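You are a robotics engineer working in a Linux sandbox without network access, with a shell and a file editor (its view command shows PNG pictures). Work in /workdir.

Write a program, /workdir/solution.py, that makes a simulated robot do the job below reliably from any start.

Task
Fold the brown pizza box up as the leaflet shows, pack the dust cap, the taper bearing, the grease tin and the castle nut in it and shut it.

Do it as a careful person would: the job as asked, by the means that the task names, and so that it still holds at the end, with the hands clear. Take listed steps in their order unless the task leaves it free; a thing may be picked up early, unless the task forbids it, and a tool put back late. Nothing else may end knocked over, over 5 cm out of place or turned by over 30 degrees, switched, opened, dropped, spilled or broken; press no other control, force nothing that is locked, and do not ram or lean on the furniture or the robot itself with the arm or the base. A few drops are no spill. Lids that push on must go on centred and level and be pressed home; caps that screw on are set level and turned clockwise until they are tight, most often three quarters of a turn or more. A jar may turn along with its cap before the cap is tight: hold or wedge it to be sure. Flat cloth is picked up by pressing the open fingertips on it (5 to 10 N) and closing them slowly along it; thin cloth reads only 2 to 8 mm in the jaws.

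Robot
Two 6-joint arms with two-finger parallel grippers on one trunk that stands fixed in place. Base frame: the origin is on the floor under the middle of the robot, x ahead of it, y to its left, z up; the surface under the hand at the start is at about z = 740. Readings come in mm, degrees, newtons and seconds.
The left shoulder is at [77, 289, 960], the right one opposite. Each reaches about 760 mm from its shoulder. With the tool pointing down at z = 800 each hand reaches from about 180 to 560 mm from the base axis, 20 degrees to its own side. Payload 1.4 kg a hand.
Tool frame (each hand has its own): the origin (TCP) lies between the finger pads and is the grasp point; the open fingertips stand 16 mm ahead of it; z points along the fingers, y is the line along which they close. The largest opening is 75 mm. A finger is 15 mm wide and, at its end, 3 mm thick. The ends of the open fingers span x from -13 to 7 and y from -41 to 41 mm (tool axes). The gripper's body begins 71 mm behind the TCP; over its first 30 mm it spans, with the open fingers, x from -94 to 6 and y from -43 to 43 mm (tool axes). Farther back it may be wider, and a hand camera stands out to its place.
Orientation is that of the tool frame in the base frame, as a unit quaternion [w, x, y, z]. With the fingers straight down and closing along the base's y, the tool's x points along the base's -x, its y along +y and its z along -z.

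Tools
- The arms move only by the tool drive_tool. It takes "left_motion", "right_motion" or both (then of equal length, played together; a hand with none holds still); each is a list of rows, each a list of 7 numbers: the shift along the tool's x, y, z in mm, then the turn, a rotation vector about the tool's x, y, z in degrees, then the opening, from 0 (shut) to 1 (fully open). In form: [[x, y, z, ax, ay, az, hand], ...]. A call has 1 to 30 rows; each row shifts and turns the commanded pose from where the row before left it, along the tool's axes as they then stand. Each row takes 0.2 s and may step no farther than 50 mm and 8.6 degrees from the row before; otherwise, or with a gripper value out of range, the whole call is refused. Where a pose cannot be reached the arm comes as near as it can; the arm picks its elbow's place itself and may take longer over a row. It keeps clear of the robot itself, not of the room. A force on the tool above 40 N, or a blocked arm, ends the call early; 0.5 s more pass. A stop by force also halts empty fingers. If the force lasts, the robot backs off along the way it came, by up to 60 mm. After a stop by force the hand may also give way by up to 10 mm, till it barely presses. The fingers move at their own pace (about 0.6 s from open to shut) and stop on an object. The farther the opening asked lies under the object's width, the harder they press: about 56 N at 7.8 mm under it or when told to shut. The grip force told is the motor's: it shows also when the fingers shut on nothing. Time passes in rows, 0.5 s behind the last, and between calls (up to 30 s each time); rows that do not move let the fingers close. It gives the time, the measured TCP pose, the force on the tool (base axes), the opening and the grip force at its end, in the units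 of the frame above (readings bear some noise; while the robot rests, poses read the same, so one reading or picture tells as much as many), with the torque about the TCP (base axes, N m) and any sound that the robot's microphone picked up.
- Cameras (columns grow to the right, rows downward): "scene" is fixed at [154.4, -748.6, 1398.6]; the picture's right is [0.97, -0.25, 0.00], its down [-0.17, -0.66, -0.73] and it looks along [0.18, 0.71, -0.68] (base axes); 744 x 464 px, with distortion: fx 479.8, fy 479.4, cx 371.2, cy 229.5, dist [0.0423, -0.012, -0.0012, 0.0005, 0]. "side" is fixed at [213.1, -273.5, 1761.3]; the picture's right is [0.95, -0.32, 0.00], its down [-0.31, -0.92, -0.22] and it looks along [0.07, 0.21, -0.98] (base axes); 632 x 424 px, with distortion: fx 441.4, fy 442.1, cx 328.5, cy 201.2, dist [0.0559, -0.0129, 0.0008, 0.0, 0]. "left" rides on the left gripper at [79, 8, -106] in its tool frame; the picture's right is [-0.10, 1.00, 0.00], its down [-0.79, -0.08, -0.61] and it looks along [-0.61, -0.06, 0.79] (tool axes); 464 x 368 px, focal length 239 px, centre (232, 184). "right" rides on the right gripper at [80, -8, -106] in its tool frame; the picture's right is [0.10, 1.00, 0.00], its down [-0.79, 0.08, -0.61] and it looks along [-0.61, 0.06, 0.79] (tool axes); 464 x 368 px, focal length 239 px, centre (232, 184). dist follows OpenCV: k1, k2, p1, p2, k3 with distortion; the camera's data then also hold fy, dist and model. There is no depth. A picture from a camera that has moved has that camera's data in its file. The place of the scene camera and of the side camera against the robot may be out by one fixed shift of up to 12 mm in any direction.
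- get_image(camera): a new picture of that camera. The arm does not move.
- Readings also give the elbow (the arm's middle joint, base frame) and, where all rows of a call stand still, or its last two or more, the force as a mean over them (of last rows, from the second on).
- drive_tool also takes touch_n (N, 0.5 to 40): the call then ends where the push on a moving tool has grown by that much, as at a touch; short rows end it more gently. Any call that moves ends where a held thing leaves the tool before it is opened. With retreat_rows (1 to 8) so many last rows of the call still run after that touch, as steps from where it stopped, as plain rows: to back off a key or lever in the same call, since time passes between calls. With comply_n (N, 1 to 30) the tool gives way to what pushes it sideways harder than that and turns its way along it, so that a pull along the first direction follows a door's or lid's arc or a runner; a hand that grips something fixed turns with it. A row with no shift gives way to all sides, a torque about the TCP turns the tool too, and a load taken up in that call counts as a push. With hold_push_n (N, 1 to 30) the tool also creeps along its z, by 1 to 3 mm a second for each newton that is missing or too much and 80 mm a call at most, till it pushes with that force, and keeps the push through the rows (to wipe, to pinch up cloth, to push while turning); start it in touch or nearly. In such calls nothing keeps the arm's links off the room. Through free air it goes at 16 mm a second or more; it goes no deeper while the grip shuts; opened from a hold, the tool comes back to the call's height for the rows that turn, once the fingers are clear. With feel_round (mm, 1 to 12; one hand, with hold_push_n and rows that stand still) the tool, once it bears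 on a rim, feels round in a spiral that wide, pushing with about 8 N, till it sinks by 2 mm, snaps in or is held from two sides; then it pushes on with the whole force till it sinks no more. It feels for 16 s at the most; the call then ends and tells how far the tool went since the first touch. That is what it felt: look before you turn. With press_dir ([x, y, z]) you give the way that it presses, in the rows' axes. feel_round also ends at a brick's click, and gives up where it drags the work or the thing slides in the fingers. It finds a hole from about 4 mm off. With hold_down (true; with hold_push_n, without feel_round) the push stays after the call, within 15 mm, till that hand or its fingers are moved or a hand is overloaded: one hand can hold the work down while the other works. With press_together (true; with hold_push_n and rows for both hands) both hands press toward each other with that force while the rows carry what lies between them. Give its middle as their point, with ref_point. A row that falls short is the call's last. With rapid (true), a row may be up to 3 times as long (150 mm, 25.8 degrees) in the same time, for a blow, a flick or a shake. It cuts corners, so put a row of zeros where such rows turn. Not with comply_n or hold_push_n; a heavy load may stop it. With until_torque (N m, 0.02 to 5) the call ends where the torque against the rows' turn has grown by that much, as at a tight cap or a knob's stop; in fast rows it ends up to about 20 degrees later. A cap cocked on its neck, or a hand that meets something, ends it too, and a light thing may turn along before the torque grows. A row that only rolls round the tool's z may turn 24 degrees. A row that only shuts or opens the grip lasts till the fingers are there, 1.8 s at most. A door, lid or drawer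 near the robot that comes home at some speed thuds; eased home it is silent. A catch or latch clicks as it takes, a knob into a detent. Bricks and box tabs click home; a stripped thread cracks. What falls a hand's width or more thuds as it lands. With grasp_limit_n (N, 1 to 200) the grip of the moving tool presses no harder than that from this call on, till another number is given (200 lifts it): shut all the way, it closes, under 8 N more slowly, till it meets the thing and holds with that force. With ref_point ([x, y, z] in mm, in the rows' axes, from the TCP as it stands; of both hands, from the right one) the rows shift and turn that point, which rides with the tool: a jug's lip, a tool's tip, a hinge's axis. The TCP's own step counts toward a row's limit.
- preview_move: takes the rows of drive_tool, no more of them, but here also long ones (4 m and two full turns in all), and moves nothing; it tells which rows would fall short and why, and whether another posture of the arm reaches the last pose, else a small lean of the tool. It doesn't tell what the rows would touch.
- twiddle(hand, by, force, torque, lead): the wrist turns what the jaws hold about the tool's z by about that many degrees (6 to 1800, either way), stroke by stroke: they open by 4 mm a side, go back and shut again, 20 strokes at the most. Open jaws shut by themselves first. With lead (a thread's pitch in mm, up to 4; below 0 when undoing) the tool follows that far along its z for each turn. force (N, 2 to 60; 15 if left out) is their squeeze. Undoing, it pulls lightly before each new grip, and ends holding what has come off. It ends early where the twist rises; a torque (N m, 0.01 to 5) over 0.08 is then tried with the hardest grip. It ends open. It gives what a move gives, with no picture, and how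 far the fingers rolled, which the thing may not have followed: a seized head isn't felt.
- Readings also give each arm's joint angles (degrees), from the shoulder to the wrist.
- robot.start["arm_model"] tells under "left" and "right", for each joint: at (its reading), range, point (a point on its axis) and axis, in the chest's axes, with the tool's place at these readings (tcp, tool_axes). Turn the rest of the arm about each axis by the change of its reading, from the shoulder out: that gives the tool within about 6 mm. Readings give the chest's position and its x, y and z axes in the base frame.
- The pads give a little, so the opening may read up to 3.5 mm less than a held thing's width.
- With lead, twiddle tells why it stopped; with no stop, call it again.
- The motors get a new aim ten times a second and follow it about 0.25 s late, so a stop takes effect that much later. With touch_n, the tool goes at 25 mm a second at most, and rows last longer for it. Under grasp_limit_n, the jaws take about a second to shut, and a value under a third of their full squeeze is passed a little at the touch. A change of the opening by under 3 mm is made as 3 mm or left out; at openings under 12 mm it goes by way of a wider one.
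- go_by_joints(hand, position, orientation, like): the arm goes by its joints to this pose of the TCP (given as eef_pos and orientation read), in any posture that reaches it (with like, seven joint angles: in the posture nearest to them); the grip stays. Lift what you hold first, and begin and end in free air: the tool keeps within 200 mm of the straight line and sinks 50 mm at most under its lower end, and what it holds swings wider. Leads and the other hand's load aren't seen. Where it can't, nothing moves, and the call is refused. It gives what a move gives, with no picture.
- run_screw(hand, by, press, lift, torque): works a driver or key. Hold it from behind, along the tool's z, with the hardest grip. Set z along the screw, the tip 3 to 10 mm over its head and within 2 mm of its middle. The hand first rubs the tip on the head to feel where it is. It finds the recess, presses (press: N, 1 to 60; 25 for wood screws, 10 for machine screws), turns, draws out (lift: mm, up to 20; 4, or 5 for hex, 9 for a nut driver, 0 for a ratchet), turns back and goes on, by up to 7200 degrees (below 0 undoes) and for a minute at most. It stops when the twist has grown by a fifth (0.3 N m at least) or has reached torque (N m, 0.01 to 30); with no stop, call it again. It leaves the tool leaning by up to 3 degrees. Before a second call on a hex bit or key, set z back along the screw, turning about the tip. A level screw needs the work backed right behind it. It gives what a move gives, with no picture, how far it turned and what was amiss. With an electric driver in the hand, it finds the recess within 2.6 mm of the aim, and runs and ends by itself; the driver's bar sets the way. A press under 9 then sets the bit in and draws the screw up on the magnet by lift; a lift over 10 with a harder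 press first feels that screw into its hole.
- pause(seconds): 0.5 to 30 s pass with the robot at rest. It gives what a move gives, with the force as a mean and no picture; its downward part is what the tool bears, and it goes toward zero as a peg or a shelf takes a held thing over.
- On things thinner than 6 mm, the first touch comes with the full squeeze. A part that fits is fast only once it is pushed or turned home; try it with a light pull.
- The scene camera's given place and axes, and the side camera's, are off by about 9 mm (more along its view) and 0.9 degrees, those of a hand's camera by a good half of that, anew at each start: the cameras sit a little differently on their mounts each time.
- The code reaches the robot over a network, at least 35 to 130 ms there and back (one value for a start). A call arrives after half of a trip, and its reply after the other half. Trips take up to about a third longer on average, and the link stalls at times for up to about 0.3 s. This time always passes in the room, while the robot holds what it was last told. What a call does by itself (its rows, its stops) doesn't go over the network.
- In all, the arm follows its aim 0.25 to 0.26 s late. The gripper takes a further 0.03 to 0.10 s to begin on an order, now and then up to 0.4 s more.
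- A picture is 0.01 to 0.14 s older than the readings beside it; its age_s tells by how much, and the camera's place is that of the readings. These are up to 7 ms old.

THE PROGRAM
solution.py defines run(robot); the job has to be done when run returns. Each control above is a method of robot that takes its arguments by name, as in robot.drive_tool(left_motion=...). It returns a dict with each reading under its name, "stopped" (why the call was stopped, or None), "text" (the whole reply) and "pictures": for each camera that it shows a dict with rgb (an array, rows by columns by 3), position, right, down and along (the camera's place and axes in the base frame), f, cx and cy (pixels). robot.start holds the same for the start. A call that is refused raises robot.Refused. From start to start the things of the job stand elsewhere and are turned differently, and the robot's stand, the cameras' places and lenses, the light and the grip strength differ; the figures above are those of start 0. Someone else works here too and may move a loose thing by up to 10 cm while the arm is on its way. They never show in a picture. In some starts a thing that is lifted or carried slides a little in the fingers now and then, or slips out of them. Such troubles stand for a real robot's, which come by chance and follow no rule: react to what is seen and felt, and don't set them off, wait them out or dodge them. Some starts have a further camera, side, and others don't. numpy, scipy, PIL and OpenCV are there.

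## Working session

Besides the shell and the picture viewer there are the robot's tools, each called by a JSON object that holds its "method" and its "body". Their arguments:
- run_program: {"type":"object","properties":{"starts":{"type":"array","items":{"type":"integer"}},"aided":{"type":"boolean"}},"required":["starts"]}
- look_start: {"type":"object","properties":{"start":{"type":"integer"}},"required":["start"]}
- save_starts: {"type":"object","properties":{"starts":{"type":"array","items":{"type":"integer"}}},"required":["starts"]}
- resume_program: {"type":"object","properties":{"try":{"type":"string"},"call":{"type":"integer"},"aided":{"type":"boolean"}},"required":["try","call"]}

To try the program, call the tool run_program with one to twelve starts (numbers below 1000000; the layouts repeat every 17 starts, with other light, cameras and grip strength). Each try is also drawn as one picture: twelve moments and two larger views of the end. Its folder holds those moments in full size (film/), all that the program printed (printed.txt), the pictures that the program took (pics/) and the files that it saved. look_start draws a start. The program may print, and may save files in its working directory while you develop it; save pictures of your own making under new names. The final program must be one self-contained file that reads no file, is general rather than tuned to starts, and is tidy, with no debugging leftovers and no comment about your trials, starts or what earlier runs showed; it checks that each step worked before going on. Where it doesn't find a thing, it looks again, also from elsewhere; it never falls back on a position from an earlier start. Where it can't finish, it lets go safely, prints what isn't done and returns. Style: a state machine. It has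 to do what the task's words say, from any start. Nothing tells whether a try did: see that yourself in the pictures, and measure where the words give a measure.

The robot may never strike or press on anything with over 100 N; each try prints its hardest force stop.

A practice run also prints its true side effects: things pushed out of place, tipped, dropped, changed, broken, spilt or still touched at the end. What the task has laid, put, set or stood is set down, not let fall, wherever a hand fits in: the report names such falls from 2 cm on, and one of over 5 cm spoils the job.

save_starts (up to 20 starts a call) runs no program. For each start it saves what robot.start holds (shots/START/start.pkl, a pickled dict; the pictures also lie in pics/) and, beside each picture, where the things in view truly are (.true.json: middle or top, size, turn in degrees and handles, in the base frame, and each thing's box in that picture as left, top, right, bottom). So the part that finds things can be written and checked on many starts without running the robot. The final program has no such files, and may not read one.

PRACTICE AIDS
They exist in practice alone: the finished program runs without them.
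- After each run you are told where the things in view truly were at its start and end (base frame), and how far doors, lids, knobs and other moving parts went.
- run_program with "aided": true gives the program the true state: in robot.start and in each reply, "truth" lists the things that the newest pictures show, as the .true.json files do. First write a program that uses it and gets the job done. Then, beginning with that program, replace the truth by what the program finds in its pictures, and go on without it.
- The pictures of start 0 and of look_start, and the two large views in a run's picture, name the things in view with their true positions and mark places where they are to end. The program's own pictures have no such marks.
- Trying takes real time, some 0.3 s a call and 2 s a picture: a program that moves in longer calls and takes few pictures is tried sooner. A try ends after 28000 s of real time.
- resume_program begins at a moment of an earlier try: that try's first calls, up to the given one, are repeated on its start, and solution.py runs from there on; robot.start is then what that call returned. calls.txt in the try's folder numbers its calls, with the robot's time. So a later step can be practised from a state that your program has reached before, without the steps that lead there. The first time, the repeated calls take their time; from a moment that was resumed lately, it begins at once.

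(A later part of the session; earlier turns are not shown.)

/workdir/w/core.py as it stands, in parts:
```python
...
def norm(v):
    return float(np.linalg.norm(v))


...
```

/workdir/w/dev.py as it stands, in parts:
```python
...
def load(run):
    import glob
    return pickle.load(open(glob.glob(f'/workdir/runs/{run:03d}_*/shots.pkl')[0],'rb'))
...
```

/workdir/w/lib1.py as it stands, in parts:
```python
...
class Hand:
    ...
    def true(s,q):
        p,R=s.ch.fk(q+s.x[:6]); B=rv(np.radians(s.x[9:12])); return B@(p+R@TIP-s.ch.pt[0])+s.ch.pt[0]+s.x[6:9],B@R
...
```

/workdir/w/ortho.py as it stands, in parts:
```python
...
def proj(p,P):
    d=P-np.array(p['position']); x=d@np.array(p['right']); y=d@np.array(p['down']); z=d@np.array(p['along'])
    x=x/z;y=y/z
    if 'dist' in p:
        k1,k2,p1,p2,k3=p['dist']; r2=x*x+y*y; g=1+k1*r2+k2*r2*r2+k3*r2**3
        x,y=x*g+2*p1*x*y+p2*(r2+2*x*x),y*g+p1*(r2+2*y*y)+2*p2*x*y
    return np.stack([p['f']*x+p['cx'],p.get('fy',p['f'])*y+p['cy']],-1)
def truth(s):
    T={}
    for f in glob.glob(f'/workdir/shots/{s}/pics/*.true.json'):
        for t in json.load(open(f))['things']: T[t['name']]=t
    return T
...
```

```bash
cd /workdir; cat w/job.py
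```

```text
from core import *

# --------------------------------------------------------------------- job

TABLE = 740.0
CARD = 3.0
LEVEL = vec(1, 1, 0)
FLEX = 0.5  # mm by which the readings run ahead of the fingertips for each newton asked for
FINGER_SECTION = np.array([(x, y, 0.0) for x in (6, -17) for y in (-4.5, 4.5)])  # shut, some way above the tips
CREASE = 1.25  # N mm that it takes to fold each mm of a crease
SET_SHARE, SET_FROM = 0.64, 15.0  # a crease keeps this share of what it was bent beyond this angle


def toe(turn):
    """How far the lowest corner of a fingertip lies below its middle."""
    return 5.5 * abs(turn[2, 0])


def settled(peak):
    """The angle to which a crease springs back."""
    return max(0.0, min(SET_SHARE * (peak - SET_FROM), 0.58 * peak))


def resistance(angle, rest, width):
    """The moment, in N mm, that it takes to bend a crease from its rest to this angle."""
    return CREASE * width * min(1.0, (angle - rest) / (SET_FROM + rest / SET_SHARE - rest))


class Flap:
    """A panel that lies flat at first: a point on its crease, the way it points, and its length."""

    def __init__(self, name, point, outward, length, width):
        self.name, self.point, self.outward = name, vec(*point, 0), vec(*outward, 0)
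        self.length, self.width = length, width


class Job:
    # ---- frames
    def at(self, u, v, w=0.0):
        return self.box.point(vec(u, v, w))

    def held(self, z, x):
        return axes(self.box.direction(z), self.box.direction(x))

    def leaning(self, side, lean, outward=(0, 0, 0), tilt=0.0):
        """Tool axes for a hand that leans to its camera's side, and tilts outward."""
        return self.held(-UP - vec(*side) * tan(lean) - vec(*outward) * tan(tilt) / cos(lean), side)

    def go(self, arm, *ways, **options):
        self.body.move({arm: list(ways)}, **options)

    def travel(self, arm, way, clear=70.0):
        """Go up, across and down to a waypoint."""
        height = max(TABLE + clear, way.tip[2])
        start = arm.aim.but(force=NO_FORCE)
        lifted = start.but(UP * max(0.0, height - start.tip[2]))
        above = height - way.tip[2]
        self.go(arm, lifted, *arm.swing(lifted, way.but(UP * above)), way.but(UP * min(above, 12.0)), way.but(pace=4))

    def park(self, arm):
        side = 1 if arm.name == "left" else -1
        self.travel(arm, Way(vec(270, side * 290, TABLE + 170), axes(-UP, vec(-1, side, 0)), OPEN))

    # ---- holding the blank down
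    def pin(self, arm, way, push=18.0):
        way = way.but(UP * toe(way.turn))
        self.travel(arm, way.but(UP * 12))
        self.go(arm, way, way.but(force=-5 * UP), way.but(force=-5 * UP), mm=5)
        landed = way.but(tip=arm.now.tip, force=-push * UP)
        self.go(arm, landed, landed)
        self.pinned = arm, arm.now.tip

    def unpin(self, height=15):
        arm, _ = self.pinned
        free = arm.aim.but(tip=arm.now.tip, force=NO_FORCE)
        self.go(arm, free, free.but(UP * 15), free.but(UP * height, pace=30), mm=8)
        self.pinned = None

    def dwell(self):
        """Give a bent crease time to take its set."""
        self.body.take(self.robot.pause(seconds=4))

    def drift(self):
        """How far the blank has slid since it was pinned."""
        arm, tip = self.pinned
        return (arm.now.tip - tip - FLEX * arm.aim.force) * LEVEL

    def braced(self, arm, ways):
        """Follow waypoints relative to the pinned blank, with the holding hand taking up the push."""
        holder, _ = self.pinned
        path = [way.but(self.drift(), pace=way.pace) for way in ways]
        brace = [holder.aim.but(force=holder.aim.force * UP - 0.6 * way.force * LEVEL) for way in ways]
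        self.body.move({arm: path, holder: brace}, mm=10)

    def ease_back(self, arm, ways):
        """Go back along waypoints while the force dies away."""
        holder, force = self.pinned[0], arm.aim.force
        shares = np.linspace(1, 0, len(ways) + 1)[1:] ** 2
        self.body.move({arm: [way.but(self.drift(), force=force * share) for way, share in zip(ways, shares)],
                        holder: [holder.aim.but(force=holder.aim.force * vec(share, share, 1)) for share in shares]}, mm=12)

    def drag(self, arm, spot, side, goal, yaw):
        """Slide the blank under two fingertips until its base is at goal, turned by yaw."""
        way = Way(self.at(*spot, CARD), self.held(-UP, side), OPEN)
        self.pin(arm, way, push=10)
        turn = rotation(UP * wrap(yaw - self.box.yaw))
        tip = vec(*goal, TABLE) + turn @ (arm.now.tip - self.at(0, 0))
        end = Way(tip, turn @ way.turn, OPEN, arm.aim.force)
        self.go(arm, end, mm=12, degrees=3)
        for _ in range(6):
            if norm((end.tip - arm.now.tip)[:2]) < 4:
                break
            self.go(arm, end.but(force=arm.aim.force + self.body.correction(arm, gain=0.9, level=True)))
        self.unpin()

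    # ---- folding
    def prise(self, arm, flap, side, angle, roll, push=(20, 24), squeeze=15, lean=0):
        """Straddle the crease, pinch the flap's edge against the fingertip on the blank, and roll it up."""
        outward, crease = self.box.direction(flap.outward), self.box.point(flap.point)
        side = self.box.direction(side)

        def way(inset, height, tilt, span, push=0.0, grip=None):
            turn = axes((outward * sin(tilt) - UP * cos(tilt)) * cos(lean) - side * sin(lean), side)
            across = outward * cos(tilt) + UP * sin(tilt)
            tip = crease - inset * outward + (height + 5.5 * sin(lean)) * UP + across * span / 2
            return Way(tip, turn, span if grip is None else grip, -push * UP)

        def edge(angle, tilt, inset):
            """The flap's edge as seen from the inner fingertip: along the jaws, and up the fingers."""
            far = inset + flap.length * cos(angle) + CARD / 2 * sin(angle)
            high = flap.length * sin(angle) - CARD / 2 * (1 + cos(angle))
            return far * cos(tilt) + high * sin(tilt), high * cos(tilt) - far * sin(tilt)

        def inset_now():
            now = arm.now
            across = now.turn[:, 1] * np.sign(now.turn[:, 1] @ outward)
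            return (crease - now.tip + across * now.grip / 2) @ outward

        flat = angle < 4
        inset, tilt = (min(20.0, OPEN - 3 - flap.length), -2.5) if flat else (13.0, -1.0)
        span = edge(angle, tilt, inset)[0]
        wide = min(OPEN, span + (3 if flat else 8))
        self.travel(arm, way(inset, flap.length * sin(angle) + 14, tilt, wide))
        self.go(arm, way(inset, 8, tilt, wide), way(inset, CARD, tilt, wide), *[way(inset, CARD, tilt, wide, 6)] * 2,
                *[way(inset, CARD, tilt, wide, push[0])] * 2, mm=10)
        self.go(arm, *[way(inset, CARD, tilt, span, push[0], 0)] * 4, grasp_limit_n=squeeze)
        self.trace(arm, "closed", inset_now())
        inset = inset_now()
        depth, path = edge(angle, tilt, inset)[1], []
        for tilt in np.arange(tilt + 3, roll + 1, 3):
            while edge(angle, tilt, inset)[1] < depth:
                angle += 0.25
            path.append(way(inset, CARD, tilt, edge(angle, tilt, inset)[0], push[1], 0))
        self.go(arm, *path)
        self.trace(arm, "r", inset_now())
        inset, wide = inset_now() + 2, min(OPEN, arm.width + 14)
        arm.aim = arm.aim.but(grip=wide)
        self.go(arm, *[way(inset, 4, tilt, wide)] * 3, way(inset, flap.length * sin(angle) + 20, tilt / 2, wide), mm=20)

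    def bend(self, arm, flap, side, angle, peak, lean=39, tilt=7):
        """Push the pad of the outer finger against a flap's edge and carry the flap over until it is bent to peak."""
        outward, crease = self.box.direction(flap.outward), self.box.point(flap.point) + UP * CARD / 2
        turn = self.leaning(side, lean, flap.outward, tilt)
        across = turn[:, 1] * np.sign(turn[:, 1] @ outward)
        along = lambda a: outward * cos(a) + UP * sin(a)
        room = flap.length * sin(angle) + CARD / 2
        first_depth, preload = min(12.0, room), np.interp(angle, (10, 25, 55), (10, 7, 0))

        def corner(a, back=0.0):
            """The lowest corner of the outer fingertip, from the crease."""
            face, depth = max(a, 90 - tilt), np.interp(a, (60, 95), (first_depth, 11))
            return flap.length * along(a) - depth * along(face) + (CARD / 2 * sin(a) + back) * along(face - 90)

        def way(a, back=0.0):
            grip = np.interp(a, (60, 110), (OPEN, 36))
            lift = 1.2 * resistance(a, angle, flap.width) / norm(corner(a)) + np.interp(a, (125, 145), (0, 13))
            force = lift * along(a + 90) - np.interp(a, (50, 80), (preload, 0)) * along(a)
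            return Way(crease + corner(a, back) + UP * toe(turn) - across * grip / 2, turn, grip,
                       NO_FORCE if back else force, 2.5 if a < 45 else 7)

        self.travel(arm, way(angle, 6).but(UP * 5))
        self.go(arm, way(angle, 6).but(pace=2))
        self.braced(arm, [way(angle).but(force=way(angle).force * share - 3 * UP * (room < 10)) for share in (0.3, 0.6, 1, 1)])
        self.trace(arm)
        offset = (arm.now.tip - self.drift() - way(angle).tip) * (preload > 3)
        reached = angle if offset @ outward < -22 else self.follow(arm, way, angle, peak, offset)
        self.dwell()
        self.trace(arm, 'peak', reached)
        rest = max(SET_SHARE * (reached - SET_FROM), angle)
        if reached < 60:
            self.ease_back(arm, [way(reached, 10).but(UP * 10)] * 2)
        else:
            self.ease_back(arm, [way(a) for a in np.linspace(reached, rest - 10, 6)[1:]] + [way(rest - 10, 6).but(UP * 3)])
        return reached > peak - 6

    def follow(self, arm, way, start, peak, offset=NO_FORCE, grips_until=60, pace=1.0):
        """Drive the fingertips along way(angle) until they are measured at peak; gives the angle reached."""
        angles = np.arange(start - 10, peak + 20, 1.0)
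        track = np.array([way(a).tip for a in angles])
        arm.aim, reached = arm.aim.but(offset * LEVEL), start
        for _ in range(26):
            at = arm.now.tip - self.drift() - offset * np.interp(reached, (60, 130), (1, 0.7))
            nearest = np.linalg.norm(track - at, axis=1).argmin()
            stray = at - track[nearest]
            if norm(stray) > 16:
                break
            reached = angles[nearest]
            if reached > peak - 2.5:
                break
            step = min(peak - reached, pace * np.interp(reached, (10, 60, 115, 135), (7, 15, 15, 5)))
            shift = arm.aim.tip - self.drift() - track[nearest] - limited(0.5 * stray, 3) * (reached > grips_until)
            self.braced(arm, [way(a).but(limited(shift, 25), pace=way(a).pace) for a in (reached + step / 2, reached + step)])
            self.trace(arm, x=reached)
        return reached

    def twist(self, arm, frame, holds, start, peak, squeeze=30, run_up=36, clear=70):
        """Take a flap by its faces, turn it from start to peak, and leave it at its rest.

        frame(angle, held) gives a point on the crease, the crease's direction and the flap's. Each of the holds to
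        choose from is: a distance along the crease, one along the flap, the fingers' lean, and the camera's side."""
        def way(a, hold, held=True, grip=0.0):
            (point, crease, along), (shift, radius, lean, facing) = frame(a, held), hold
            turn = axes(-crease * cos(lean) - along * sin(lean), facing * (along * cos(lean) - crease * sin(lean)))
            return Way(point + shift * crease + radius * along, turn, grip)

        def back(way):
            return way.but(-run_up * way.turn[:, 2])

        def merit(choice):
            hold, lead = choice
            ways = [way(a, hold) for a in np.linspace(start + lead, peak, 6)]
            return min(arm.leeway([back(ways[0])] + ways), 12) - holds.index(hold) / 3 - lead / 10

        hold, lead = choice = max(((hold, lead) for hold in holds for lead in (0, 12, 24)), key=merit)
        if merit(choice) < 0:
            if peak - start < 110:
                raise Trouble(f"the {arm.name} hand cannot turn that flap")
            half = start + 85
            self.twist(arm, frame, holds, start, half, squeeze, run_up, clear)
            return self.twist(arm, frame, holds, settled(half), peak, squeeze, run_up, clear)
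        first = way(start + lead, hold, False, 44).but(tip=way(start, hold, False).tip)
        self.travel(arm, back(first), clear)
        self.go(arm, first, mm=12)
        self.go(arm, first.but(grip=12), *[way(start + lead, hold)] * 4, grasp_limit_n=squeeze)
        self.trace(arm, f"grip{choice}", merit(choice))
        self.go(arm, *[way(a, hold) for a in np.linspace(start + lead, peak, 19)[1:]])
        self.dwell()
        self.trace(arm, "peak", 0)
        rest = settled(peak) + 2
        free = way(rest, hold, "bent", grip=20)
        self.go(arm, *[way(a, hold, "bent") for a in np.linspace(peak, rest, 9)[1:]], free, free, back(free))

    def turn_ear(self, arm, s, end, wall, angle, peak):
        def frame(a, held):
            tilt = 90 if held else wall
            up, inward = vec(s * cos(tilt), 0, sin(tilt)), vec(-s * sin(tilt), 0, cos(tilt))
            return (self.at(s * (83 if held else 84), 86 * end, 1.5), self.box.direction(up),
                    self.box.direction(vec(0, end, 0) * cos(a) + inward * sin(a)))

        holds = [(30, 34 + 4 * facing, lean, facing) for lean in (0, 12, -12, 24, -24) for facing in (1, -1)]
        self.twist(arm, frame, holds, angle, peak)

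    def turn_wing(self, arm, s, wall, lid, angle, peak):
        def frame(a, held):
            up, inward = vec(0, cos(wall + lid), sin(wall + lid)), vec(0, -sin(wall + lid), cos(wall + lid))
            return (self.at(79.5 * s, 89 + 51 * cos(wall), 1.5 + 51 * sin(wall)), self.box.direction(up),
                    self.box.direction(vec(s, 0, 0) * cos(a) + inward * sin(a)))

        self.twist(arm, frame, [(129, 31, 16, -1), (130, 32, 8, -1), (127, 30, 26, -1), (126, 30, 32, 1)], angle, peak, 45, 44,
                   22 + 51 * sin(wall) + 212 * sin(wall + lid))

    def turn_flap(self, arm, wall, lid, angle, peak):
        def frame(a, held):
            back = 1 if held == "bent" else np.interp(a, (angle + 10, peak), (0, 1))
            lean = wall + back * (min(wall, 22 - lid) - wall)
            slope = lean + lid
            point = vec(89, 1.5) + 51 * vec(cos(lean), sin(lean)) + 168 * vec(cos(slope), sin(slope))
            return self.at(0, *point), self.box.direction((-1, 0, 0)), self.box.direction((0, cos(slope + a), sin(slope + a)))

        self.twist(arm, frame, [(-10, 20, lean, -1) for lean in (70, 60, 80, 50)], angle, peak, 45, 48,
                   22 + 51 * sin(wall) + 212 * sin(wall + lid))

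    def take_box(self, arm):
        """Take the folded front wall by its faces."""
        way = Way(self.at(-8, -85.7, 22), self.held(-UP, (-1, 0, 0)), 36)
        self.travel(arm, way, clear=80)
        self.go(arm, *[way.but(grip=0)] * 3, grasp_limit_n=40)
        if not 5 < arm.width < 14:
            raise Trouble("the front wall is not in the jaws")

    def slew(self, arm, goal, yaw, tilt=0.0):
        """Carry the held box to goal, turned by yaw, and tip it about its front edge."""
        turn = rotation(UP * wrap(yaw - self.box.yaw))
        flat = Way(vec(*goal, TABLE) + turn @ (self.at(-8, -85.7, 22) - self.at(0, 0)), turn @ self.held(-UP, (-1, 0, 0)), 0)
        self.box.centre, self.box.yaw = vec(*goal, TABLE), yaw
        pivot, turn = self.at(0, -90.5), rotation(np.cross(self.box.direction((0, 1, 0)), UP) * tilt)
        self.go(arm, Way(pivot + turn @ (flat.tip - pivot), turn @ flat.turn, 0, -2 * UP), mm=12, degrees=4, carrying=True)

    def lid_way(self, angle, length, back=0.0, lever=110):
        """Shut fingers under the lid's end, or against its outside, when back wall and lid are bent by angle in all."""
        wall = min(angle, 90)
        along, inward = vec(cos(angle), sin(angle)), vec(-sin(angle), cos(angle))
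        edge = vec(89, 1.5) + 51 * vec(cos(wall), sin(wall)) + length * along
        under = edge - vec(14, 22.6)
        behind = edge - np.interp(angle, (70, 110), (24, length - lever)) * along - 4 * inward
        tip = under + np.interp(angle, (45, 65), (0, 1)) * (behind - under)
        return Way(self.at(0, *tip + vec(back, 0)), self.held((0, -1, -1), (-1, 0, 0)), 0, pace=16)

    def raise_lid(self, arm, holder, peak=125):
        """Tip the box so that the lid leaves the table, get under it, and carry it up until the back wall stands."""
        place = self.box.centre[:2], self.box.yaw
        self.slew(holder, *place, tilt=12)
        self.travel(arm, self.lid_way(8, 212, 38))
        self.go(arm, self.lid_way(8, 212))
        self.slew(holder, *place)
        self.go(arm, *[self.lid_way(a, 212) for a in np.linspace(8, peak, 16)[1:]])
        self.dwell()
        self.show("side", "scene")
        self.trace(arm)
        self.go(arm, *[self.lid_way(a, 212) for a in np.linspace(peak, 62, 8)[1:]], self.lid_way(62, 212, 30))

    def seat(self, arm, v=-80):
        """Press on the wall top until its tabs click into the floor."""
        way = Way(self.at(0, v, 56), self.held(-UP, (0, -1, 0)), 60)
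        self.travel(arm, way.but(UP * 4))
        self.go(arm, *[way.but(force=-push * UP) for push in (5, 10, 15, 20, 24, 28, 28, 28)])
        self.show("side")
        self.trace(arm, "seat", 0)
        self.go(arm, way, way.but(UP * 25))

    def roll_over(self, arm, wall, curl):
        """Plough the front flaps up, then curl them over the ears between two fingertips and pinch them home."""
        def heading(a):
            return vec(-cos(a), sin(a))

        def way(wall, curl, force=(0, 0)):
            face = wall + curl
            corner = vec(-89, 1.5) + 51 * heading(wall) + 7 * heading(wall + min(0.85 * curl, 100))
            inner = corner + np.interp(face, (190, 235), (29, 39)) * heading(face) + np.interp(face, (60, 170), (4, 1.5)) * heading(face - 90)
            outer = vec(-89, 1.5) + 38 * heading(wall) + 1.5 * heading(wall - 90)
            span = inner - outer
            tilt = np.clip(np.degrees(np.arctan2(span[1], span[0])), 0, np.interp(face, (30, 90), (45, 50)))
            across = vec(cos(tilt), sin(tilt))
            if face < 50:
                inner = corner + 49 * heading(face) + 20 * vec(sin(tilt), -cos(tilt)) - 5 * across
            grip = span @ across if face > 150 else np.interp(face, (60, 120), (0, 45))
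            return Way(self.at(-8, *(inner - across * grip / 2)), self.held((0, sin(tilt), -cos(tilt)), (-1, 0, 0)), grip,
                       self.box.direction((0, *force)), 6)

        start = way(wall - 3, curl)
        self.travel(arm, start.but(self.box.direction((0, *(heading(wall + curl - 90) * 14 if wall + curl > 50 else (-32, 0))))))
        stages = [[(12, 0), (25, 3, (1, 1)), (40, 10, (1, 1))], [(55, 22, (2, 1)), (70, 40, (3, 0))], [(85, 66, (3, -1))],
                  [(90, 90, (3, -2))], [(90, 115, (3, -2))], [(90, 135, (2, -2))], [(90, 155, (2, -1))]]
        for stage in stages:
            if stage[-1][0] > wall:
                self.braced(arm, [way(step[0], max(curl, step[1]), *step[2:]) for step in stage if step[0] > wall - 6])
                self.robot.get_image(camera="side")
                self.trace(arm, f"{stage[-1][:2]}{(arm.now.tip - arm.aim.tip).round()}", 0)
        level = arm.now.tip * UP
        self.go(arm, *[way(90, a, (1, 2)).but(tip=way(90, a).tip * LEVEL + level, grip=0) for a in (160, 170, 180, 180, 180, 180)], grasp_limit_n=40)
        self.trace(arm, "pinch", 0)
        self.rock(arm)

    def rock(self, arm):
        """With the front wall pinched, tilt the jaws so that the inner one drags the tabs down into their slots."""
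        def way(tilt, grip=0.0, push=8.0):
            down, across = vec(-sin(tilt), -cos(tilt)), vec(cos(tilt), -sin(tilt))
            tip = vec(-90.5, 52) + 36 * down + (5 + 18 * sin(tilt)) * across
            return Way(self.at(-8, *tip), self.held((0, *down), (-1, 0, 0)), grip, -push * UP)

        self.go(arm, *[way(tilt) for tilt in (0, 6, 12, 18, 24, 24, 24)], degrees=3)
        self.show("side")
        self.trace(arm, "rock", 0)
        free = way(24, 44, 0)
        self.go(arm, free, free, free.but(UP * 50), way(0, 44, 0).but(self.box.direction((0, -25, 60))))

    def heave(self, arm, hold, pivot, axis, peak, share=0.75):
        """Take a standing wall by its faces and tip the blank up about the crease of the pinned flap."""
        self.travel(arm, hold, clear=80)
        self.go(arm, *[hold.but(grip=0)] * 3, grasp_limit_n=25)
        hold = arm.now.but(grip=0)

        def way(a):
            tip = pivot + rotation(axis * a) @ (hold.tip - pivot)
            return Way(tip, rotation(axis * a * share) @ hold.turn, 0, 2 * sin(2 * a) * UP)

        while not arm.reaches(way(peak)):
            peak -= 2
        self.go(arm, *[way(a) for a in np.linspace(0, peak, 13)[1:]])
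        self.trace(arm)
        rest = SET_SHARE * (peak - SET_FROM)
        self.go(arm, *[way(a) for a in np.linspace(peak, rest + 3, 7)[1:]])
        self.unpin(45)
        self.go(arm, *[way(a) for a in np.linspace(rest + 3, 0, 7)[1:]])
        free = way(0).but(grip=30)
        self.go(arm, free, free, free.but(UP * 45))

    # ---- packing
    def pick(self, arm, centre, side, squeeze=30, lean=0):
        turn = axes(-UP - unit(side) * tan(lean), side)
        way = Way(vec(*centre[:2], TABLE + toe(turn)) - 6 * tan(lean) * unit(side), turn, OPEN)
        self.travel(arm, way)
        self.go(arm, *[way.but(grip=0)] * 4, grasp_limit_n=squeeze)
        self.trace(arm, "pick", arm.now.tip[2] - TABLE)
        self.show(arm.name)
        self.go(arm, way.but(UP * 12, grip=0), mm=4)
        self.trace(arm, "lift", arm.now.tip[2] - TABLE)
        self.show(arm.name)

    def put(self, arm, u, v, side, clear=70):
        width = arm.width
        way = Way(self.at(u, v, CARD + 0.5), self.held(-UP, side), 0)
        self.travel(arm, way, clear)
        self.trace(arm, "put", 0)
        free = way.but(grip=min(OPEN, width + 10))
        self.go(arm, free, free, free, free.but(UP * 70))

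    # ---- shutting
    def shut(self, front, rear, wall, lid, flap):
        def tuck(gape, bent, push=0.0, slack=0.0, down=0.0):
            """One fingertip on the lid, which gapes by this angle, and one on the flap."""
            along, drop = vec(-cos(gape), sin(gape)), vec(-cos(bent - gape), -sin(bent - gape))
            crease = vec(89, 52.5) + 168 * along
            upper = crease - 20 * along + 1.5 * vec(along[1], -along[0])
            lower = crease + 23 * drop + 1.5 * vec(drop[1], -drop[0])
            across, grip = unit(upper - lower), norm(upper - lower) + slack
            return Way(self.at(-8, *(upper - across * grip / 2)), self.held((0, across[1], -across[0]), (-1, 0, 0)), grip,
                       self.box.direction((0, push, -down)), 5)

        def press(gape, lean, down):
            along, across = vec(-cos(gape), sin(gape)), vec(cos(lean), sin(lean))
            upper = vec(89, 54) + 148 * along
            return Way(self.at(-8, *(upper - across * 15)), self.held((0, across[1], -across[0]), (-1, 0, 0)), 30, -down * UP, 5)

        def stop(end, gap, push=0.0):
            return Way(self.at(-8 * (end < 0), end * (92.5 + gap), 28), self.held((0, -end, -1), (-1, 0, 0)), 0,
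                       self.box.direction((0, -end * push, 0)))

        self.travel(front, stop(-1, 12))
        self.go(front, stop(-1, 0), mm=5)
        edge = 51 * vec(cos(wall), sin(wall)) + 168 * vec(cos(wall + lid), sin(wall + lid))
        first = np.degrees(np.arctan2(edge[1], edge[0])) - 3
        self.travel(rear, self.lid_way(first, 168, 38), clear=edge[1] + 70)
        self.go(rear, *[self.lid_way(a, 168, lever=90) for a in np.linspace(first, 125, 13)])
        for a in (125, 135, 145, 152, 158):
            self.go(rear, self.lid_way(a, 168, lever=90).but(pace=6))
            self.trace(rear, f"lid{a}", 0)
        ready = tuck(22, flap, slack=8)
        self.go(front, stop(-1, 30), stop(-1, 35).but(UP * 95), ready.but(UP * 14), tuck(22, flap))
        self.show("scene")
        self.trace(front, "straddle", 0)
        self.go(rear, rear.aim.but(self.box.direction((0, 20, 20))), stop(1, 22).but(UP * 60), stop(1, 22), stop(1, 0).but(pace=5))
        self.show("scene")
        self.trace(front, "backed", 0)
        for bents in (np.linspace(flap, 85, 4)[1:], np.linspace(85, 110, 4)[1:]):
            pushes = np.interp(bents, (flap, 110), (1, 7))
            self.body.move({front: [tuck(22, b, p) for b, p in zip(bents, pushes)], rear: [stop(1, 0, p) for p in pushes]})
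            self.show("right")
            self.trace(front, "tuck", 0)
        self.go(front, *[tuck(g, 108, 7, down=d) for g, d in ((18, 0), (15, 1), (12, 2), (9, 3), (7, 3))])
        self.show("right")
        self.trace(front, "in", 0)
        self.body.move({front: [press(7, lean, 3) for lean in (40, 30, 20, 12)], rear: [stop(1, 0, 2)]})
        self.show("right")
        self.trace(front, "free", 0)
        self.go(front, *[press(g, 12, d) for g, d in ((4, 4), (2, 6), (0, 8), (0, 12), (0, 12))])
        self.dwell()
        self.show("right")
        self.trace(front, "down", 0)
        self.go(front, press(0, 12, 0), press(0, 12, 0).but(UP * 60))
        self.show("right")
        self.trace(front, "off", 0)
        self.go(rear, stop(1, 25), stop(1, 25).but(UP * 70))
```

```bash
cd /workdir; cat w/exp.py w/dev.py w/dry.py /tmp/p.py; cat old/dev.py; ls runs | tail -30
```

```text
from dev import *
F=(0,-1,0); B=(0,1,0)
def stand(j,name,s):
    L,R=j.L,j.R; f=Flap(name,(84*s,-20),(s,0),51,172); j.watch=[name,name[:-4]+'front ear']
    j.travel(R,Way(j.at(100*s,-40,85),j.leaning(F,39),75))
    j.pin(L,Way(j.at(-10*s,45,3),j.leaning(B,39),70),24)
    for k in range(3):
        j.frame(); j.pinned=(L,L.now.tip); a=j.ang(name)
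        ok=j.bend(R,f,F,a,160+4*k); j.go(R,R.aim.but(UP*50+vec(0,-50,0))); j.robot.get_image(camera='side'); j.state(name)
        if j.ang(name)>89.5: break
    j.unpin(70)
def sides(j):
    L,R=j.L,j.R; j.park(L); j.goal=(372,-60)
    j.drag(R,(0,-10),F,j.goal,0); j.state('drag'); name='near side'; j.watch=[name]
    for k in range(3):
        if j.ang(name)>4: break
        j.prise(R,Flap(name,(-84,-55),(-1,0),51,172),F,j.ang(name),21); j.state('prise')
    stand(j,'near side',-1); j.watch=['near side','far side']
    j.pin(L,Way(j.at(104,30,3),j.leaning(B,39),0),22)
    a=j.ang('near side')
    j.heave(R,Way(j.at(-85.5-24*cos(a),-50,26),j.leaning(F,43,(-1,0,0),90-a),30),j.at(85.5,0,1.5),j.box.direction((0,1,0)),46); j.show('right'); j.state('heave')
    stand(j,'far side',1)
def ears(j,first=0):
    for end,arm,other in ((-1,j.R,j.L),(1,j.L,j.R))[first:]:
        j.travel(arm,Way(j.at(0,150*end,110),j.held(-UP,(-1,end,0)),44))
        j.pin(other,Way(j.at(0,-125*end,3),j.leaning((0,-end,0),30),70),18)
        for s,n in ((1,'far'),(-1,'near')):
            name=f"{n} {'front' if end<0 else 'back'} ear"; j.watch=[name,n+' side']; j.frame(); j.pinned=(other,other.now.tip)
            j.turn_ear(arm,s,end,j.ang(n+' side'),j.ang(name),153); j.state(name)
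        j.unpin(70)
def front_entry(j):
    L,R=j.L,j.R; j.watch=['front wall','wall top','inner wall','near side']
    j.pin(R,Way(j.at(0,-124,3),j.leaning(F,39),0),18)
    a=j.ang('near side')
    j.heave(L,Way(j.at(-83,30,29),j.leaning(B,35),36),j.at(0,-89,1.5),j.box.direction((1,0,0)),42,1.0); j.show('left'); j.state('fheave')
def front(j):
    L,R=j.L,j.R; j.watch=['front wall','wall top','inner wall','near side']
    j.pin(L,Way(j.at(0,35,3),j.leaning(B,39),30),22); j.frame()
    j.roll_over(R,j.ang('front wall'),j.ang('wall top')+j.ang('inner wall')); j.unpin(70); j.go(L,L.aim.but(vec(0,90,20))); j.state('front')
    j.seat(R); j.state('seat')
def lid(j):
    L,R=j.L,j.R; j.watch=['back wall','lid','flap']
    j.take_box(R); j.slew(R,(376,-60),0); j.state('take')
    j.raise_lid(L,R); j.slew(R,(400,-60),23); j.show('left','side'); j.state('raise'); wings(j)
def wings(j):
    L,R=j.L,j.R; R.aim.grip=0
    for s,n in ((1,'far wing'),(-1,'near wing')):
        if j.ang(n)>88: continue
        j.watch=[n,'back wall','lid','flap']; j.turn_wing(L,s,j.ang('back wall'),j.ang('lid'),j.ang(n),161); j.show('left','side'); j.state(n)
    j.go(L,L.aim.but(vec(0,40,20))); j.slew(R,(390,-60),-3); j.state('slew')
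    j.watch=['flap','back wall','lid']; j.turn_flap(L,j.ang('back wall'),j.ang('lid'),j.ang('flap'),112); j.show('left','side'); j.state('flap')
    free=R.aim.but(grip=36,force=NO_FORCE); j.go(R,free,free,free.but(UP*60))
def pack(j):
    L,R=j.L,j.R; j.watch=[]; P={'dust cap':(291,-372),'taper bearing':(398,-391),'grease tin':(440,370),'castle nut':(306,323)}
    j.park(L); j.pick(L,(548,400),vec(-1,-.2,0),lean=25); w=L.aim; e=w.but(vec(-108,-30,0)); j.go(L,w.but(UP*15),e.but(UP*15),e.but(pace=4),*[e.but(grip=75)]*3,e.but(UP*50,grip=75))
    for arm,n,u,v,side,ps in ((R,'taper bearing',33,-31,(.55,-1,0),(0,-1,0)),(R,'dust cap',-33,-31,(-1,-1,0),(0,-1,0)),(L,'grease tin',33,35,(.55,1,0),(-1,0,0)),(L,'castle nut',-33,35,(-1,1,0),(0,1,0))):
        j.pick(arm,P[n],vec(*ps)); j.go(arm,arm.aim.but(UP*(66 if arm is R else 100))); T=j.held(-UP,side); arm is L and j.go(L,Way(j.at(-30,390,190),T,0),Way(j.at(-30,215,190),T,0),Way(j.at(u,v,85),T,0)); j.put(arm,u,v,side)
        if arm is L: j.go(L,Way(j.at(-30,215,190),T,75),Way(j.at(-30,390,190),T,75),Way(j.at(-30,390,110),T,75))
        if n=='dust cap': j.park(R)
    j.show('left'); j.state('packed')
def shut(j):
    j.watch=['back wall','lid','flap','near wing','far wing']
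    j.shut(j.R,j.L,j.ang('back wall'),j.ang('lid'),j.ang('flap')); j.state('shut')
"""development harness: records pictures with truth, prints states"""
import pickle, os, traceback, time
from sight import *
np.set_printoptions(precision=1,suppress=True,linewidth=200)
TRUTH={'near':'left side','far':'right side','near wing':'left lid wing','far wing':'right lid wing','flap':'lid flap','near front ear':'left front ear','far front ear':'right front ear','near back ear':'left back ear','far back ear':'right back ear','front':'front wall','top':'wall top','inner':'inner wall','back':'back wall','lid':'lid'}
SHORT={'near':'N','far':'F','near wing':'nw','far wing':'fw','flap':'fl','near front ear':'nf','far front ear':'ff','near back ear':'nb','far back ear':'fb','front':'W','top':'T','inner':'I','back':'B','lid':'L'}
def true_box(K,wall):
    b=K['']; flip=-1 if abs(b['yaw'])>90 else 1; A={}
    for n,t in TRUTH.items():
        if flip<0: t=t.replace('left','X').replace('right','left').replace('X','right')
        A[n]=K.get(t,{}).get('now',0)
    A['back']=wall
    return Box(*b['centre'][:2],wrap(b['yaw']+90*(1-flip)),flip,A)
class Spy:
    def __init__(s,r): s.r=r; s.start=r.start; s.K={}; s.n=0; s.wall=0; s.upd(r.start); s.Refused=r.Refused; s.shots=[]; s.tag=''; s.job=None
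    def upd(s,r):
        new={t['name'].replace('brown pizza box','').strip():t for t in r.get('truth',[])}; s.K.update(new); s.fresh=set(new)
        if '' in new:
            b=new['']; loc=lambda p:rotation(-UP*b['yaw'])@(np.array(p)-b['centre'])
            lid=s.K.get('lid',{}).get('now',0); x=vec(51+168*cos(lid),168*sin(lid))
            if 'back wall' in new: s.wall=new['back wall']['now']
            elif 'pivot' in new.get('lid',{}): p=loc(new['lid']['pivot']); s.wall=float(np.degrees(np.arctan2(p[2],p[1]-89)))
            elif 'pivot' in new.get('lid flap',{}): p=loc(new['lid flap']['pivot']); s.wall=float(np.degrees(np.arctan2(p[2],p[1]-89)-np.arctan2(x[1],x[0])))
    def truth(s): return true_box(s.K,s.wall) if '' in s.K else None
    def __getattr__(s,k):
        def f(**kw):
            r=getattr(s.r,k)(**kw); s.n+=1; s.upd(r)
            if k=='get_image' and 'pictures' in r:
                c=kw['camera']; s.shots.append(dict(n=s.n,tag=s.tag,cam=c,shot=r['pictures'][c],reply={a:b for a,b in s.job.body.reply.items() if a not in('pictures','text','truth')},K=dict(s.K),wall=s.wall,errors={a.name:a.errors for a in s.job.body.arms},box=s.job.box and (*s.job.box.centre[:2],s.job.box.yaw,s.job.box.flip,dict(s.job.box.angles))))
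            for l in r['text'].split('\n'):
                if any(w in l for w in('sound','click','heard','leant','thud')): print('  >',l[:100])
            return r
        return f
def harness(cls):
    def deco(fn):
        def run(robot):
            spy=Spy(robot); j=cls(spy); spy.job=j
            try: fn(j)
            except Exception as e: print('\nERR',repr(e)[:300],[(f.name,f.lineno) for f in traceback.extract_tb(e.__traceback__)][1:])
            pickle.dump(dict(start=robot.start,shots=spy.shots),open('shots.pkl','wb'))
        return run
    return deco
def load(run):
    import glob
    return pickle.load(open(glob.glob(f'/workdir/runs/{run:03d}_*/shots.pkl')[0],'rb'))
def picture(D,e,errors=None):
    if e['cam'] in('scene','side'): return Picture(e['shot'])
    a=Arm(D['start'],e['cam']); a.errors=(errors or e['errors'])[e['cam']]; a.read(e['reply']); return Picture(e['shot'],a)
"""dry run of solution.py with a synthetic world: python3 w/dry.py START"""
import sys,pickle,runpy,os; sys.path.insert(0,'/workdir/w')
from sight import *
from ortho import truth
import dev
S=int(sys.argv[1])
class Fake:
    Refused=RuntimeError
    def __init__(s):
        s.start=pickle.load(open(f'/workdir/shots/{S}/start.pkl','rb')); s.start['truth']=list(truth(S).values()); s.arms={h:Arm(s.start,h) for h in('left','right')}
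        K={t['name'].replace('brown pizza box','').strip():t for t in s.start['truth']}; s.box=dev.true_box(K,0); s.t=0
    def reply(s):
        r=dict(text='',stopped=None,truth=[],time=s.t)
        for h,a in s.arms.items():
            x,y,z,w=Rotation.from_matrix(a.command[1]).as_quat(); q=np.zeros(7); q[JOINTS]=a.aim_joints
            r.update({h+'_eef_pos':a.command[0],h+'_orientation':[w,x,y,z],h+'_joint angles':q,h+'_width':a.width,h+'_finger_force':0,h+'_contact_force':[0,0,0]})
        return r
    def drive_tool(s,**k):
        for h,a in s.arms.items():
            for r in k.get(h+'_motion',[]):
                p,T=a.command; a.command=p+T@r[:3],T@rotation(r[3:6]); a.width=75*r[6]; a.aim_joints=a.inverse(*a.command,a.aim_joints)[0]
        s.t+=.5+.2*max(len(k.get(h+'_motion',[])) for h in s.arms)
        return s.reply()
    def pause(s,**k): return s.reply()
    def get_image(s,camera):
        p=dict(s.start['pictures'][camera])
        if camera in s.arms:
            a=s.arms[camera]; c,R=a.camera(a.aim_joints); p.update(position=c,right=R[:,0],down=R[:,1],along=R[:,2])
        p.pop('dist',None); P=Picture(p); h,w=P.tone.shape; im=np.zeros((h*2,w*2,3),np.uint8)+np.uint8([105,125,155])
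        cloud=s.box.frames()
        for i,n in enumerate(NET):
            o=np.c_[n[4],np.zeros(len(n[4]))]; o=np.vstack([np.linspace(a,b,12) for a,b in zip(o,np.roll(o,-1,0))])
            for f in(-1.5,1.5): cv2.fillPoly(im,[((P.project((o+f*UP)@cloud[0][i].T+cloud[1][i])*2+.5)*8).astype(np.int32)],(185,155,120),shift=3)
        p['rgb']=cv2.resize(im,(w,h),interpolation=cv2.INTER_AREA)
        return dict(text='',truth=[],pictures={camera:p})
os.chdir('/tmp'); f=Fake(); runpy.run_path('/workdir/solution.py')['run'](f); print('time',round(f.t))
import sys; sys.path.insert(0,'/workdir/w')
from dev import *
D=load(int(sys.argv[1])); S=[e for e in D['shots'] if e['cam'] in('left','right') and e['tag'] in sys.argv[2:]]; last=S[-1]; box=Box(*last['box']); T=true_box(last['K'],0)
t=time.time()
for e in S:
    P=picture(D,e,last['errors'])
    for n,m,sc,f in spot_parts(P,box,(120,-680),(780,680)):
        q=T.point(box.local(m)); k=min((k for k in last['K'] if k.split()[-1:] in(['cap'],['bearing'],['tin'],['nut'])),key=lambda k:norm(q-last['K'][k]['centre'])); r=m-P.eye
        print(e['n'],n.split()[1][:4],'' if k==n else 'WRONG '+k,(q-last['K'][k]['centre'])[:2].round(),round(sc,2),'tan',round(norm(r[:2])/-r[2],1),f)
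print((time.time()-t)/len(S))
import pickle, os, traceback
from job import *
np.set_printoptions(precision=1,suppress=True,linewidth=200)
NAMES={'near side':'left side','far side':'right side','near wing':'left lid wing','far wing':'right lid wing','flap':'lid flap','near front ear':'left front ear','far front ear':'right front ear','near back ear':'left back ear','far back ear':'right back ear'}
class TBox:
    flip=1
    def direction(s,d): return rotation(UP*s.yaw)@(np.array(d,float)*[1,s.flip,1])
    def point(s,p): return s.centre+s.direction(p)
class Spy:
    def __init__(s,r): s.r=r; s.start=r.start; s.K={}; s.n=0; s.wall=0; s.upd(r.start); s.Refused=r.Refused; s.log={}
    def upd(s,r):
        new={t['name'].replace('brown pizza box','').strip():t for t in r.get('truth',[])}; s.K.update(new)
        if '' in new:
            b=new['']; loc=lambda p:rotation(-UP*b['yaw'])@(np.array(p)-b['centre'])
            lid=s.K.get('lid',{}).get('now',0); x=vec(51+168*cos(lid),168*sin(lid))
            if 'pivot' in new.get('lid flap',{}): p=loc(new['lid flap']['pivot']); s.wall=float(np.degrees(np.arctan2(p[2],p[1]-89)-np.arctan2(x[1],x[0])))
            elif 'pivot' in new.get('lid',{}): p=loc(new['lid']['pivot']); s.wall=float(np.degrees(np.arctan2(p[2],p[1]-89)))
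            elif 'back wall' in new: s.wall=new['back wall']['now']
    def __getattr__(s,k):
        def f(**kw):
            r=getattr(s.r,k)(**kw); s.n+=1; s.upd(r)
            for l in r['text'].split('\n'):
                if any(w in l for w in('sound','click','heard','leant','thud')): print('  >',l[:150])
            return r
        return f
class Dev(Job):
    watch=()
    def __init__(s,robot,resume=None):
        s.robot=Spy(robot); s.body=Body(s.robot); s.L,s.R=s.body.arms; s.ims=[]; s.pinned=None
        st,cal=pickle.load(open('/workdir/w/cal7.pkl','rb'))
        for a in s.body.arms:
            b=Arm(st,a.name); a.__dict__.update({k:getattr(b,k) for k in('zero','points','hinges','tcp','tool')}); a.errors=np.array(cal[a.name][:12]); a.read(robot.start); a.settle(min(a.width,75))
        s.box=TBox(); s.frame(); s.rows=[]; om=s.body.move
        def move(paths,*a,**k):
            om(paths,*a,**k); r=s.body.reply
            for a in paths: s.rows.append(dict(arm=a.name,cmd=a.inverse(*a.command,a.aim_joints,-10)[0],q=a.joints,F=a.load,M=np.array(r.get(a.name+'_moment',[0,0,0])),ff=a.aim.force,aim=a.aim_joints))
        s.body.move=move
    def frame(s): t=s.robot.K['']; s.box.centre=vec(*t['centre'][:2],TABLE); s.box.yaw=t['yaw']
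    def ang(s,n):
        K=s.robot.K
        if n=='back wall': return s.robot.wall
        return K.get(NAMES.get(n,n),{}).get('now',90 if n.endswith((' side',' ear')) else 0)
    def trace(s,arm,tag='',x=None):
        a='/'.join(f'{s.ang(n):.0f}' for n in s.watch)
        if tag: print(f'{tag}({a} a{x:.0f} w{arm.width:.0f} f{arm.squeeze:.0f} F{arm.load[2]:.0f})',end=' ')
        else: print(f'({x or 0:.0f}){a}',end=' ')
    def note(s,arm,crease,outward,flap,reached=0,extra=0):
        n=arm.now; f=n.tip+n.turn[:,1]*np.sign(n.turn[:,1]@outward)*n.grip/2-crease-s.drift()-UP*toe(n.turn); a=s.ang(flap.name); L=flap.length
        print(f'({reached:.0f}) {a:.0f}:'+(f'd{L*sin(a)-f[2]-1.5:.0f}' if a<70 else f'r{norm([f@outward,f[2]]):.0f}')+f'x{extra:.0f}',end=' ')
    def note2(s,arm,crease,outward,flap,reached=0,extra=0):
        c=arm.inverse(*arm.command,arm.aim_joints,-10)[0]
        print(f'{s.ang(flap.name):.0f} tip',(arm.now.tip-crease).round(),'miss',(arm.aim.tip-arm.now.tip).round(),'FF',arm.aim.force.round(),'F',arm.load.round(),'dq',c-arm.joints)
    def show(s,*cams,tag=''):
        for c in cams:
            r=s.robot.get_image(camera=c)
            if 'pictures' not in r: continue
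            im=cv2.resize(r['pictures'][c]['rgb'][...,::-1],(464,368)); cv2.putText(im,f'{tag} {c}',(5,18),0,0.6,(0,255,255),2); s.ims.append(im)
    def state(s,tag=''):
        [s.robot.get_image(camera=c) for c in('side','scene')]; s.frame(); b=s.robot.K['']; print('\n#',s.robot.n,tag,b['centre'],b['yaw'],b['tilt'],{''.join(w[0] for w in k.split())+k[-1]:round(t['now']) for k,t in s.robot.K.items() if abs(t.get('now',0))>1.5},'bw',round(s.ang('back wall')))
    def sheet(s,cols=4):
        if not s.ims: return
        ims=s.ims[-12:]; ims+=[ims[0]*0]*(-len(ims)%cols)
        cv2.imwrite('/workdir/w/o.png',np.vstack([np.hstack(ims[i:i+cols]) for i in range(0,len(ims),cols)]))
def wrap_run(fn):
    def run(robot):
        j=Dev(robot)
        try: fn(j)
        except Exception as e: print('\nERR',repr(e)[:300],[(f.name,f.lineno) for f in traceback.extract_tb(e.__traceback__)][1:])
        pickle.dump(j.rows,open('rows.pkl','wb')); j.show('left','right','side','scene',tag='end'); j.state('end'); j.sheet()
        pickle.dump({k:v for k,v in j.body.reply.items() if k!='pictures'}|{'truth':list(j.robot.K.values())},open('last.pkl','wb'))
    return run
041_start7
042_start7
043_start7
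044_start7
045_start7
046_start7
047_start7
048_start7
049_start7
050_start7
051_start7
052_start7
053_start7
054_start7
055_start7
056_start7
057_start7
058_start7
059_start7
060_start7
061_start7
062_start7
063_start7
064_start1
064_start10
064_start15
064_start3
064_start8
064_start9
065_start3
```

```bash
cd /workdir; cat w/ortho.py | head -30; cat > /tmp/q.py <<'E'
import sys; sys.path.insert(0,'/workdir/w')
from ortho import truth
import numpy as np
for s in range(17):
    T=truth(s); P={k:t for k,t in T.items() if k.split()[-1] in('cap','bearing','tin','nut')}
    O={k:t for k,t in T.items() if k not in P and 'pizza' not in k}
    b=T['brown pizza box']
    print(s,'box',np.round(b['centre'][:2]).astype(int),round(b['yaw']),' '.join(f"{k.split()[-1][:3]}{np.round(t['centre'][:2]).astype(int)}" for k,t in P.items()),'|',' '.join(f"{k}{np.round(t['centre'][:2]).astype(int)}{np.round(t.get('size',[0])).astype(int)}" for k,t in O.items()))
E
python3 /tmp/q.py; ls -la --time-style=full-iso runs/064_start*/printed.txt
```

```text
import json,glob,pickle,numpy as np,cv2
def proj(p,P):
    d=P-np.array(p['position']); x=d@np.array(p['right']); y=d@np.array(p['down']); z=d@np.array(p['along'])
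    x=x/z;y=y/z
    if 'dist' in p:
        k1,k2,p1,p2,k3=p['dist']; r2=x*x+y*y; g=1+k1*r2+k2*r2*r2+k3*r2**3
        x,y=x*g+2*p1*x*y+p2*(r2+2*x*x),y*g+p1*(r2+2*y*y)+2*p2*x*y
    return np.stack([p['f']*x+p['cx'],p.get('fy',p['f'])*y+p['cy']],-1)
def truth(s):
    T={}
    for f in glob.glob(f'/workdir/shots/{s}/pics/*.true.json'):
        for t in json.load(open(f))['things']: T[t['name']]=t
    return T
if __name__=='__main__':
  ims=[]
  for s,cam in [(7,'scene'),(14,'scene')]:
    d=pickle.load(open(f'shots/{s}/start.pkl','rb')); b=truth(s)['brown pizza box']
    a=np.radians(b['yaw']); R=np.array([[np.cos(a),-np.sin(a),0],[np.sin(a),np.cos(a),0],[0,0,1]]); c=np.array(b['centre'])
    v,u=np.meshgrid(np.arange(-230,380,1/3),np.arange(-160,160,1/3))
    P=np.stack([u,v,u*0+2],-1)@R.T+c
    m=proj(d['pictures'][cam],P).astype(np.float32)
    ims.append(cv2.remap(d['pictures'][cam]['rgb'],m,None,cv2.INTER_CUBIC)[...,::-1])
  cv2.imwrite('w/o.png',np.vstack(ims))
0 box [449 -31] 13 cap[ 270 -410] bea[ 244 -315] tin[298 372] nut[219 212] | 
1 box [509 106] -22 cap[ 426 -381] bea[ 372 -290] tin[276 409] nut[406 390] | 
2 box [309  12] 7 cap[ 198 -262] bea[ 291 -305] tin[280 434] nut[410 352] | 
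3 box [530 -97] 21 cap[ 521 -421] bea[ 678 -329] tin[432 371] nut[602 299] | 
4 box [456  -7] -154 cap[ 431 -377] bea[ 329 -306] tin[431 392] nut[329 240] | 
5 box [394 -25] 24 cap[ 266 -219] bea[ 490 -305] tin[505 395] nut[260 363] | 
6 box [ 416 -185] 19 cap[ 338 -495] bea[ 653 -376] tin[288 312] nut[299 388] | 
7 box [433 -53] 0 cap[ 291 -372] bea[ 398 -391] tin[548 400] nut[306 323] | 
8 box [310 134] 6 cap[ 244 -224] bea[ 537 -282] tin[256 552] nut[469 321] | 
9 box [346 172] -169 cap[ 241 -210] bea[ 474 -336] tin[405 461] nut[460 389] | 
10 box [290  -5] 18 cap[ 380 -444] bea[ 220 -367] tin[408 328] nut[522  99] | 
11 box [508 -46] -167 cap[ 365 -376] bea[ 600 -443] tin[396 357] nut[314 253] | 
12 box [491  22] -11 cap[ 299 -281] bea[ 397 -302] tin[354 414] nut[484 504] | 
13 box [ 390 -109] 7 cap[ 346 -384] bea[ 432 -500] tin[467 290] nut[645 208] | 
14 box [408 -96] -19 cap[ 375 -377] bea[ 604 -317] tin[330 361] nut[594 318] | 
15 box [433  36] 8 cap[ 308 -211] bea[242  -6] tin[589 337] nut[439 486] | 
16 box [404 -92] -11 cap[ 307 -422] bea[ 512 -324] tin[447 407] nut[385 311] | 
-rw-r--r-- 1 agent agent 114 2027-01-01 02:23:55.118396909 +0000 runs/064_start1/printed.txt
-rw-r--r-- 1 agent agent 114 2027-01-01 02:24:20.542397981 +0000 runs/064_start10/printed.txt
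-rw-r--r-- 1 agent agent 114 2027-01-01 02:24:18.362397889 +0000 runs/064_start15/printed.txt
-rw-r--r-- 1 agent agent 114 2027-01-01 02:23:57.910397027 +0000 runs/064_start3/printed.txt
-rw-r--r-- 1 agent agent 114 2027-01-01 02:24:01.694397186 +0000 runs/064_start8/printed.txt
-rw-r--r-- 1 agent agent 114 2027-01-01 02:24:00.886397152 +0000 runs/064_start9/printed.txt
```

```bash
cd /workdir; cat > /tmp/m.py <<'E'
import sys; sys.path.insert(0,'/workdir/w')
from dev import *
D=load(65); S=[e for e in D['shots'] if e['tag']=='survey' and e['cam'] in('left','right')]
ims=[e['shot']['rgb'][...,::-1] for e in S]
cv2.imwrite('/workdir/w/o.png',cv2.resize(np.vstack([np.hstack(ims[:4]),np.hstack(ims[4:8])]),None,fx=.75,fy=.75,interpolation=cv2.INTER_AREA))
E
python3 /tmp/m.py
```

```text
(no output)
```

View /workdir/w/o.png

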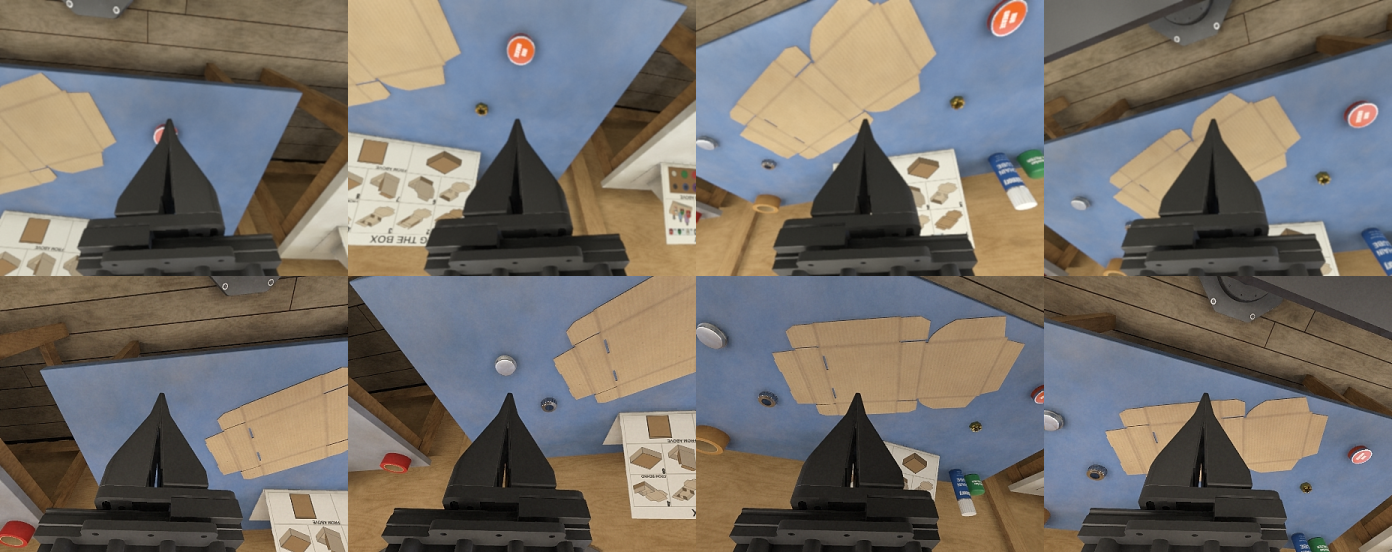

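```bash
cd /workdir; cat > /tmp/q.py <<'E'
import sys; sys.path.insert(0,'/workdir/w')
from ortho import *
rows=[]
for s in range(17):
    T=truth(s); d=pickle.load(open(f'/workdir/shots/{s}/start.pkl','rb')); col=[]
    for n in('dust cap','taper bearing','grease tin','castle nut'):
        c=np.array(T[n]['centre']); best=None
        for cam,p in d['pictures'].items():
            names=[t['name'] for t in json.load(open(f'/workdir/shots/{s}/pics/000_{cam}.true.json'))['things']]
            if n not in names: continue
            k=p['f']/np.linalg.norm(c-p['position'])
            if best is None or k>best[0]: best=k,p
        p=best[1]; m=proj(p,c); r=55*best[0]
        g=np.stack(np.meshgrid(np.linspace(-r,r,76),np.linspace(-r,r,76)),-1)+m
        col.append(cv2.remap(p['rgb'],g.astype(np.float32),None,cv2.INTER_CUBIC)[...,::-1])
    rows.append(np.vstack(col))
cv2.imwrite('/workdir/w/o.png',np.hstack(rows))
E
python3 /tmp/q.py
```

```text
(no output)
```

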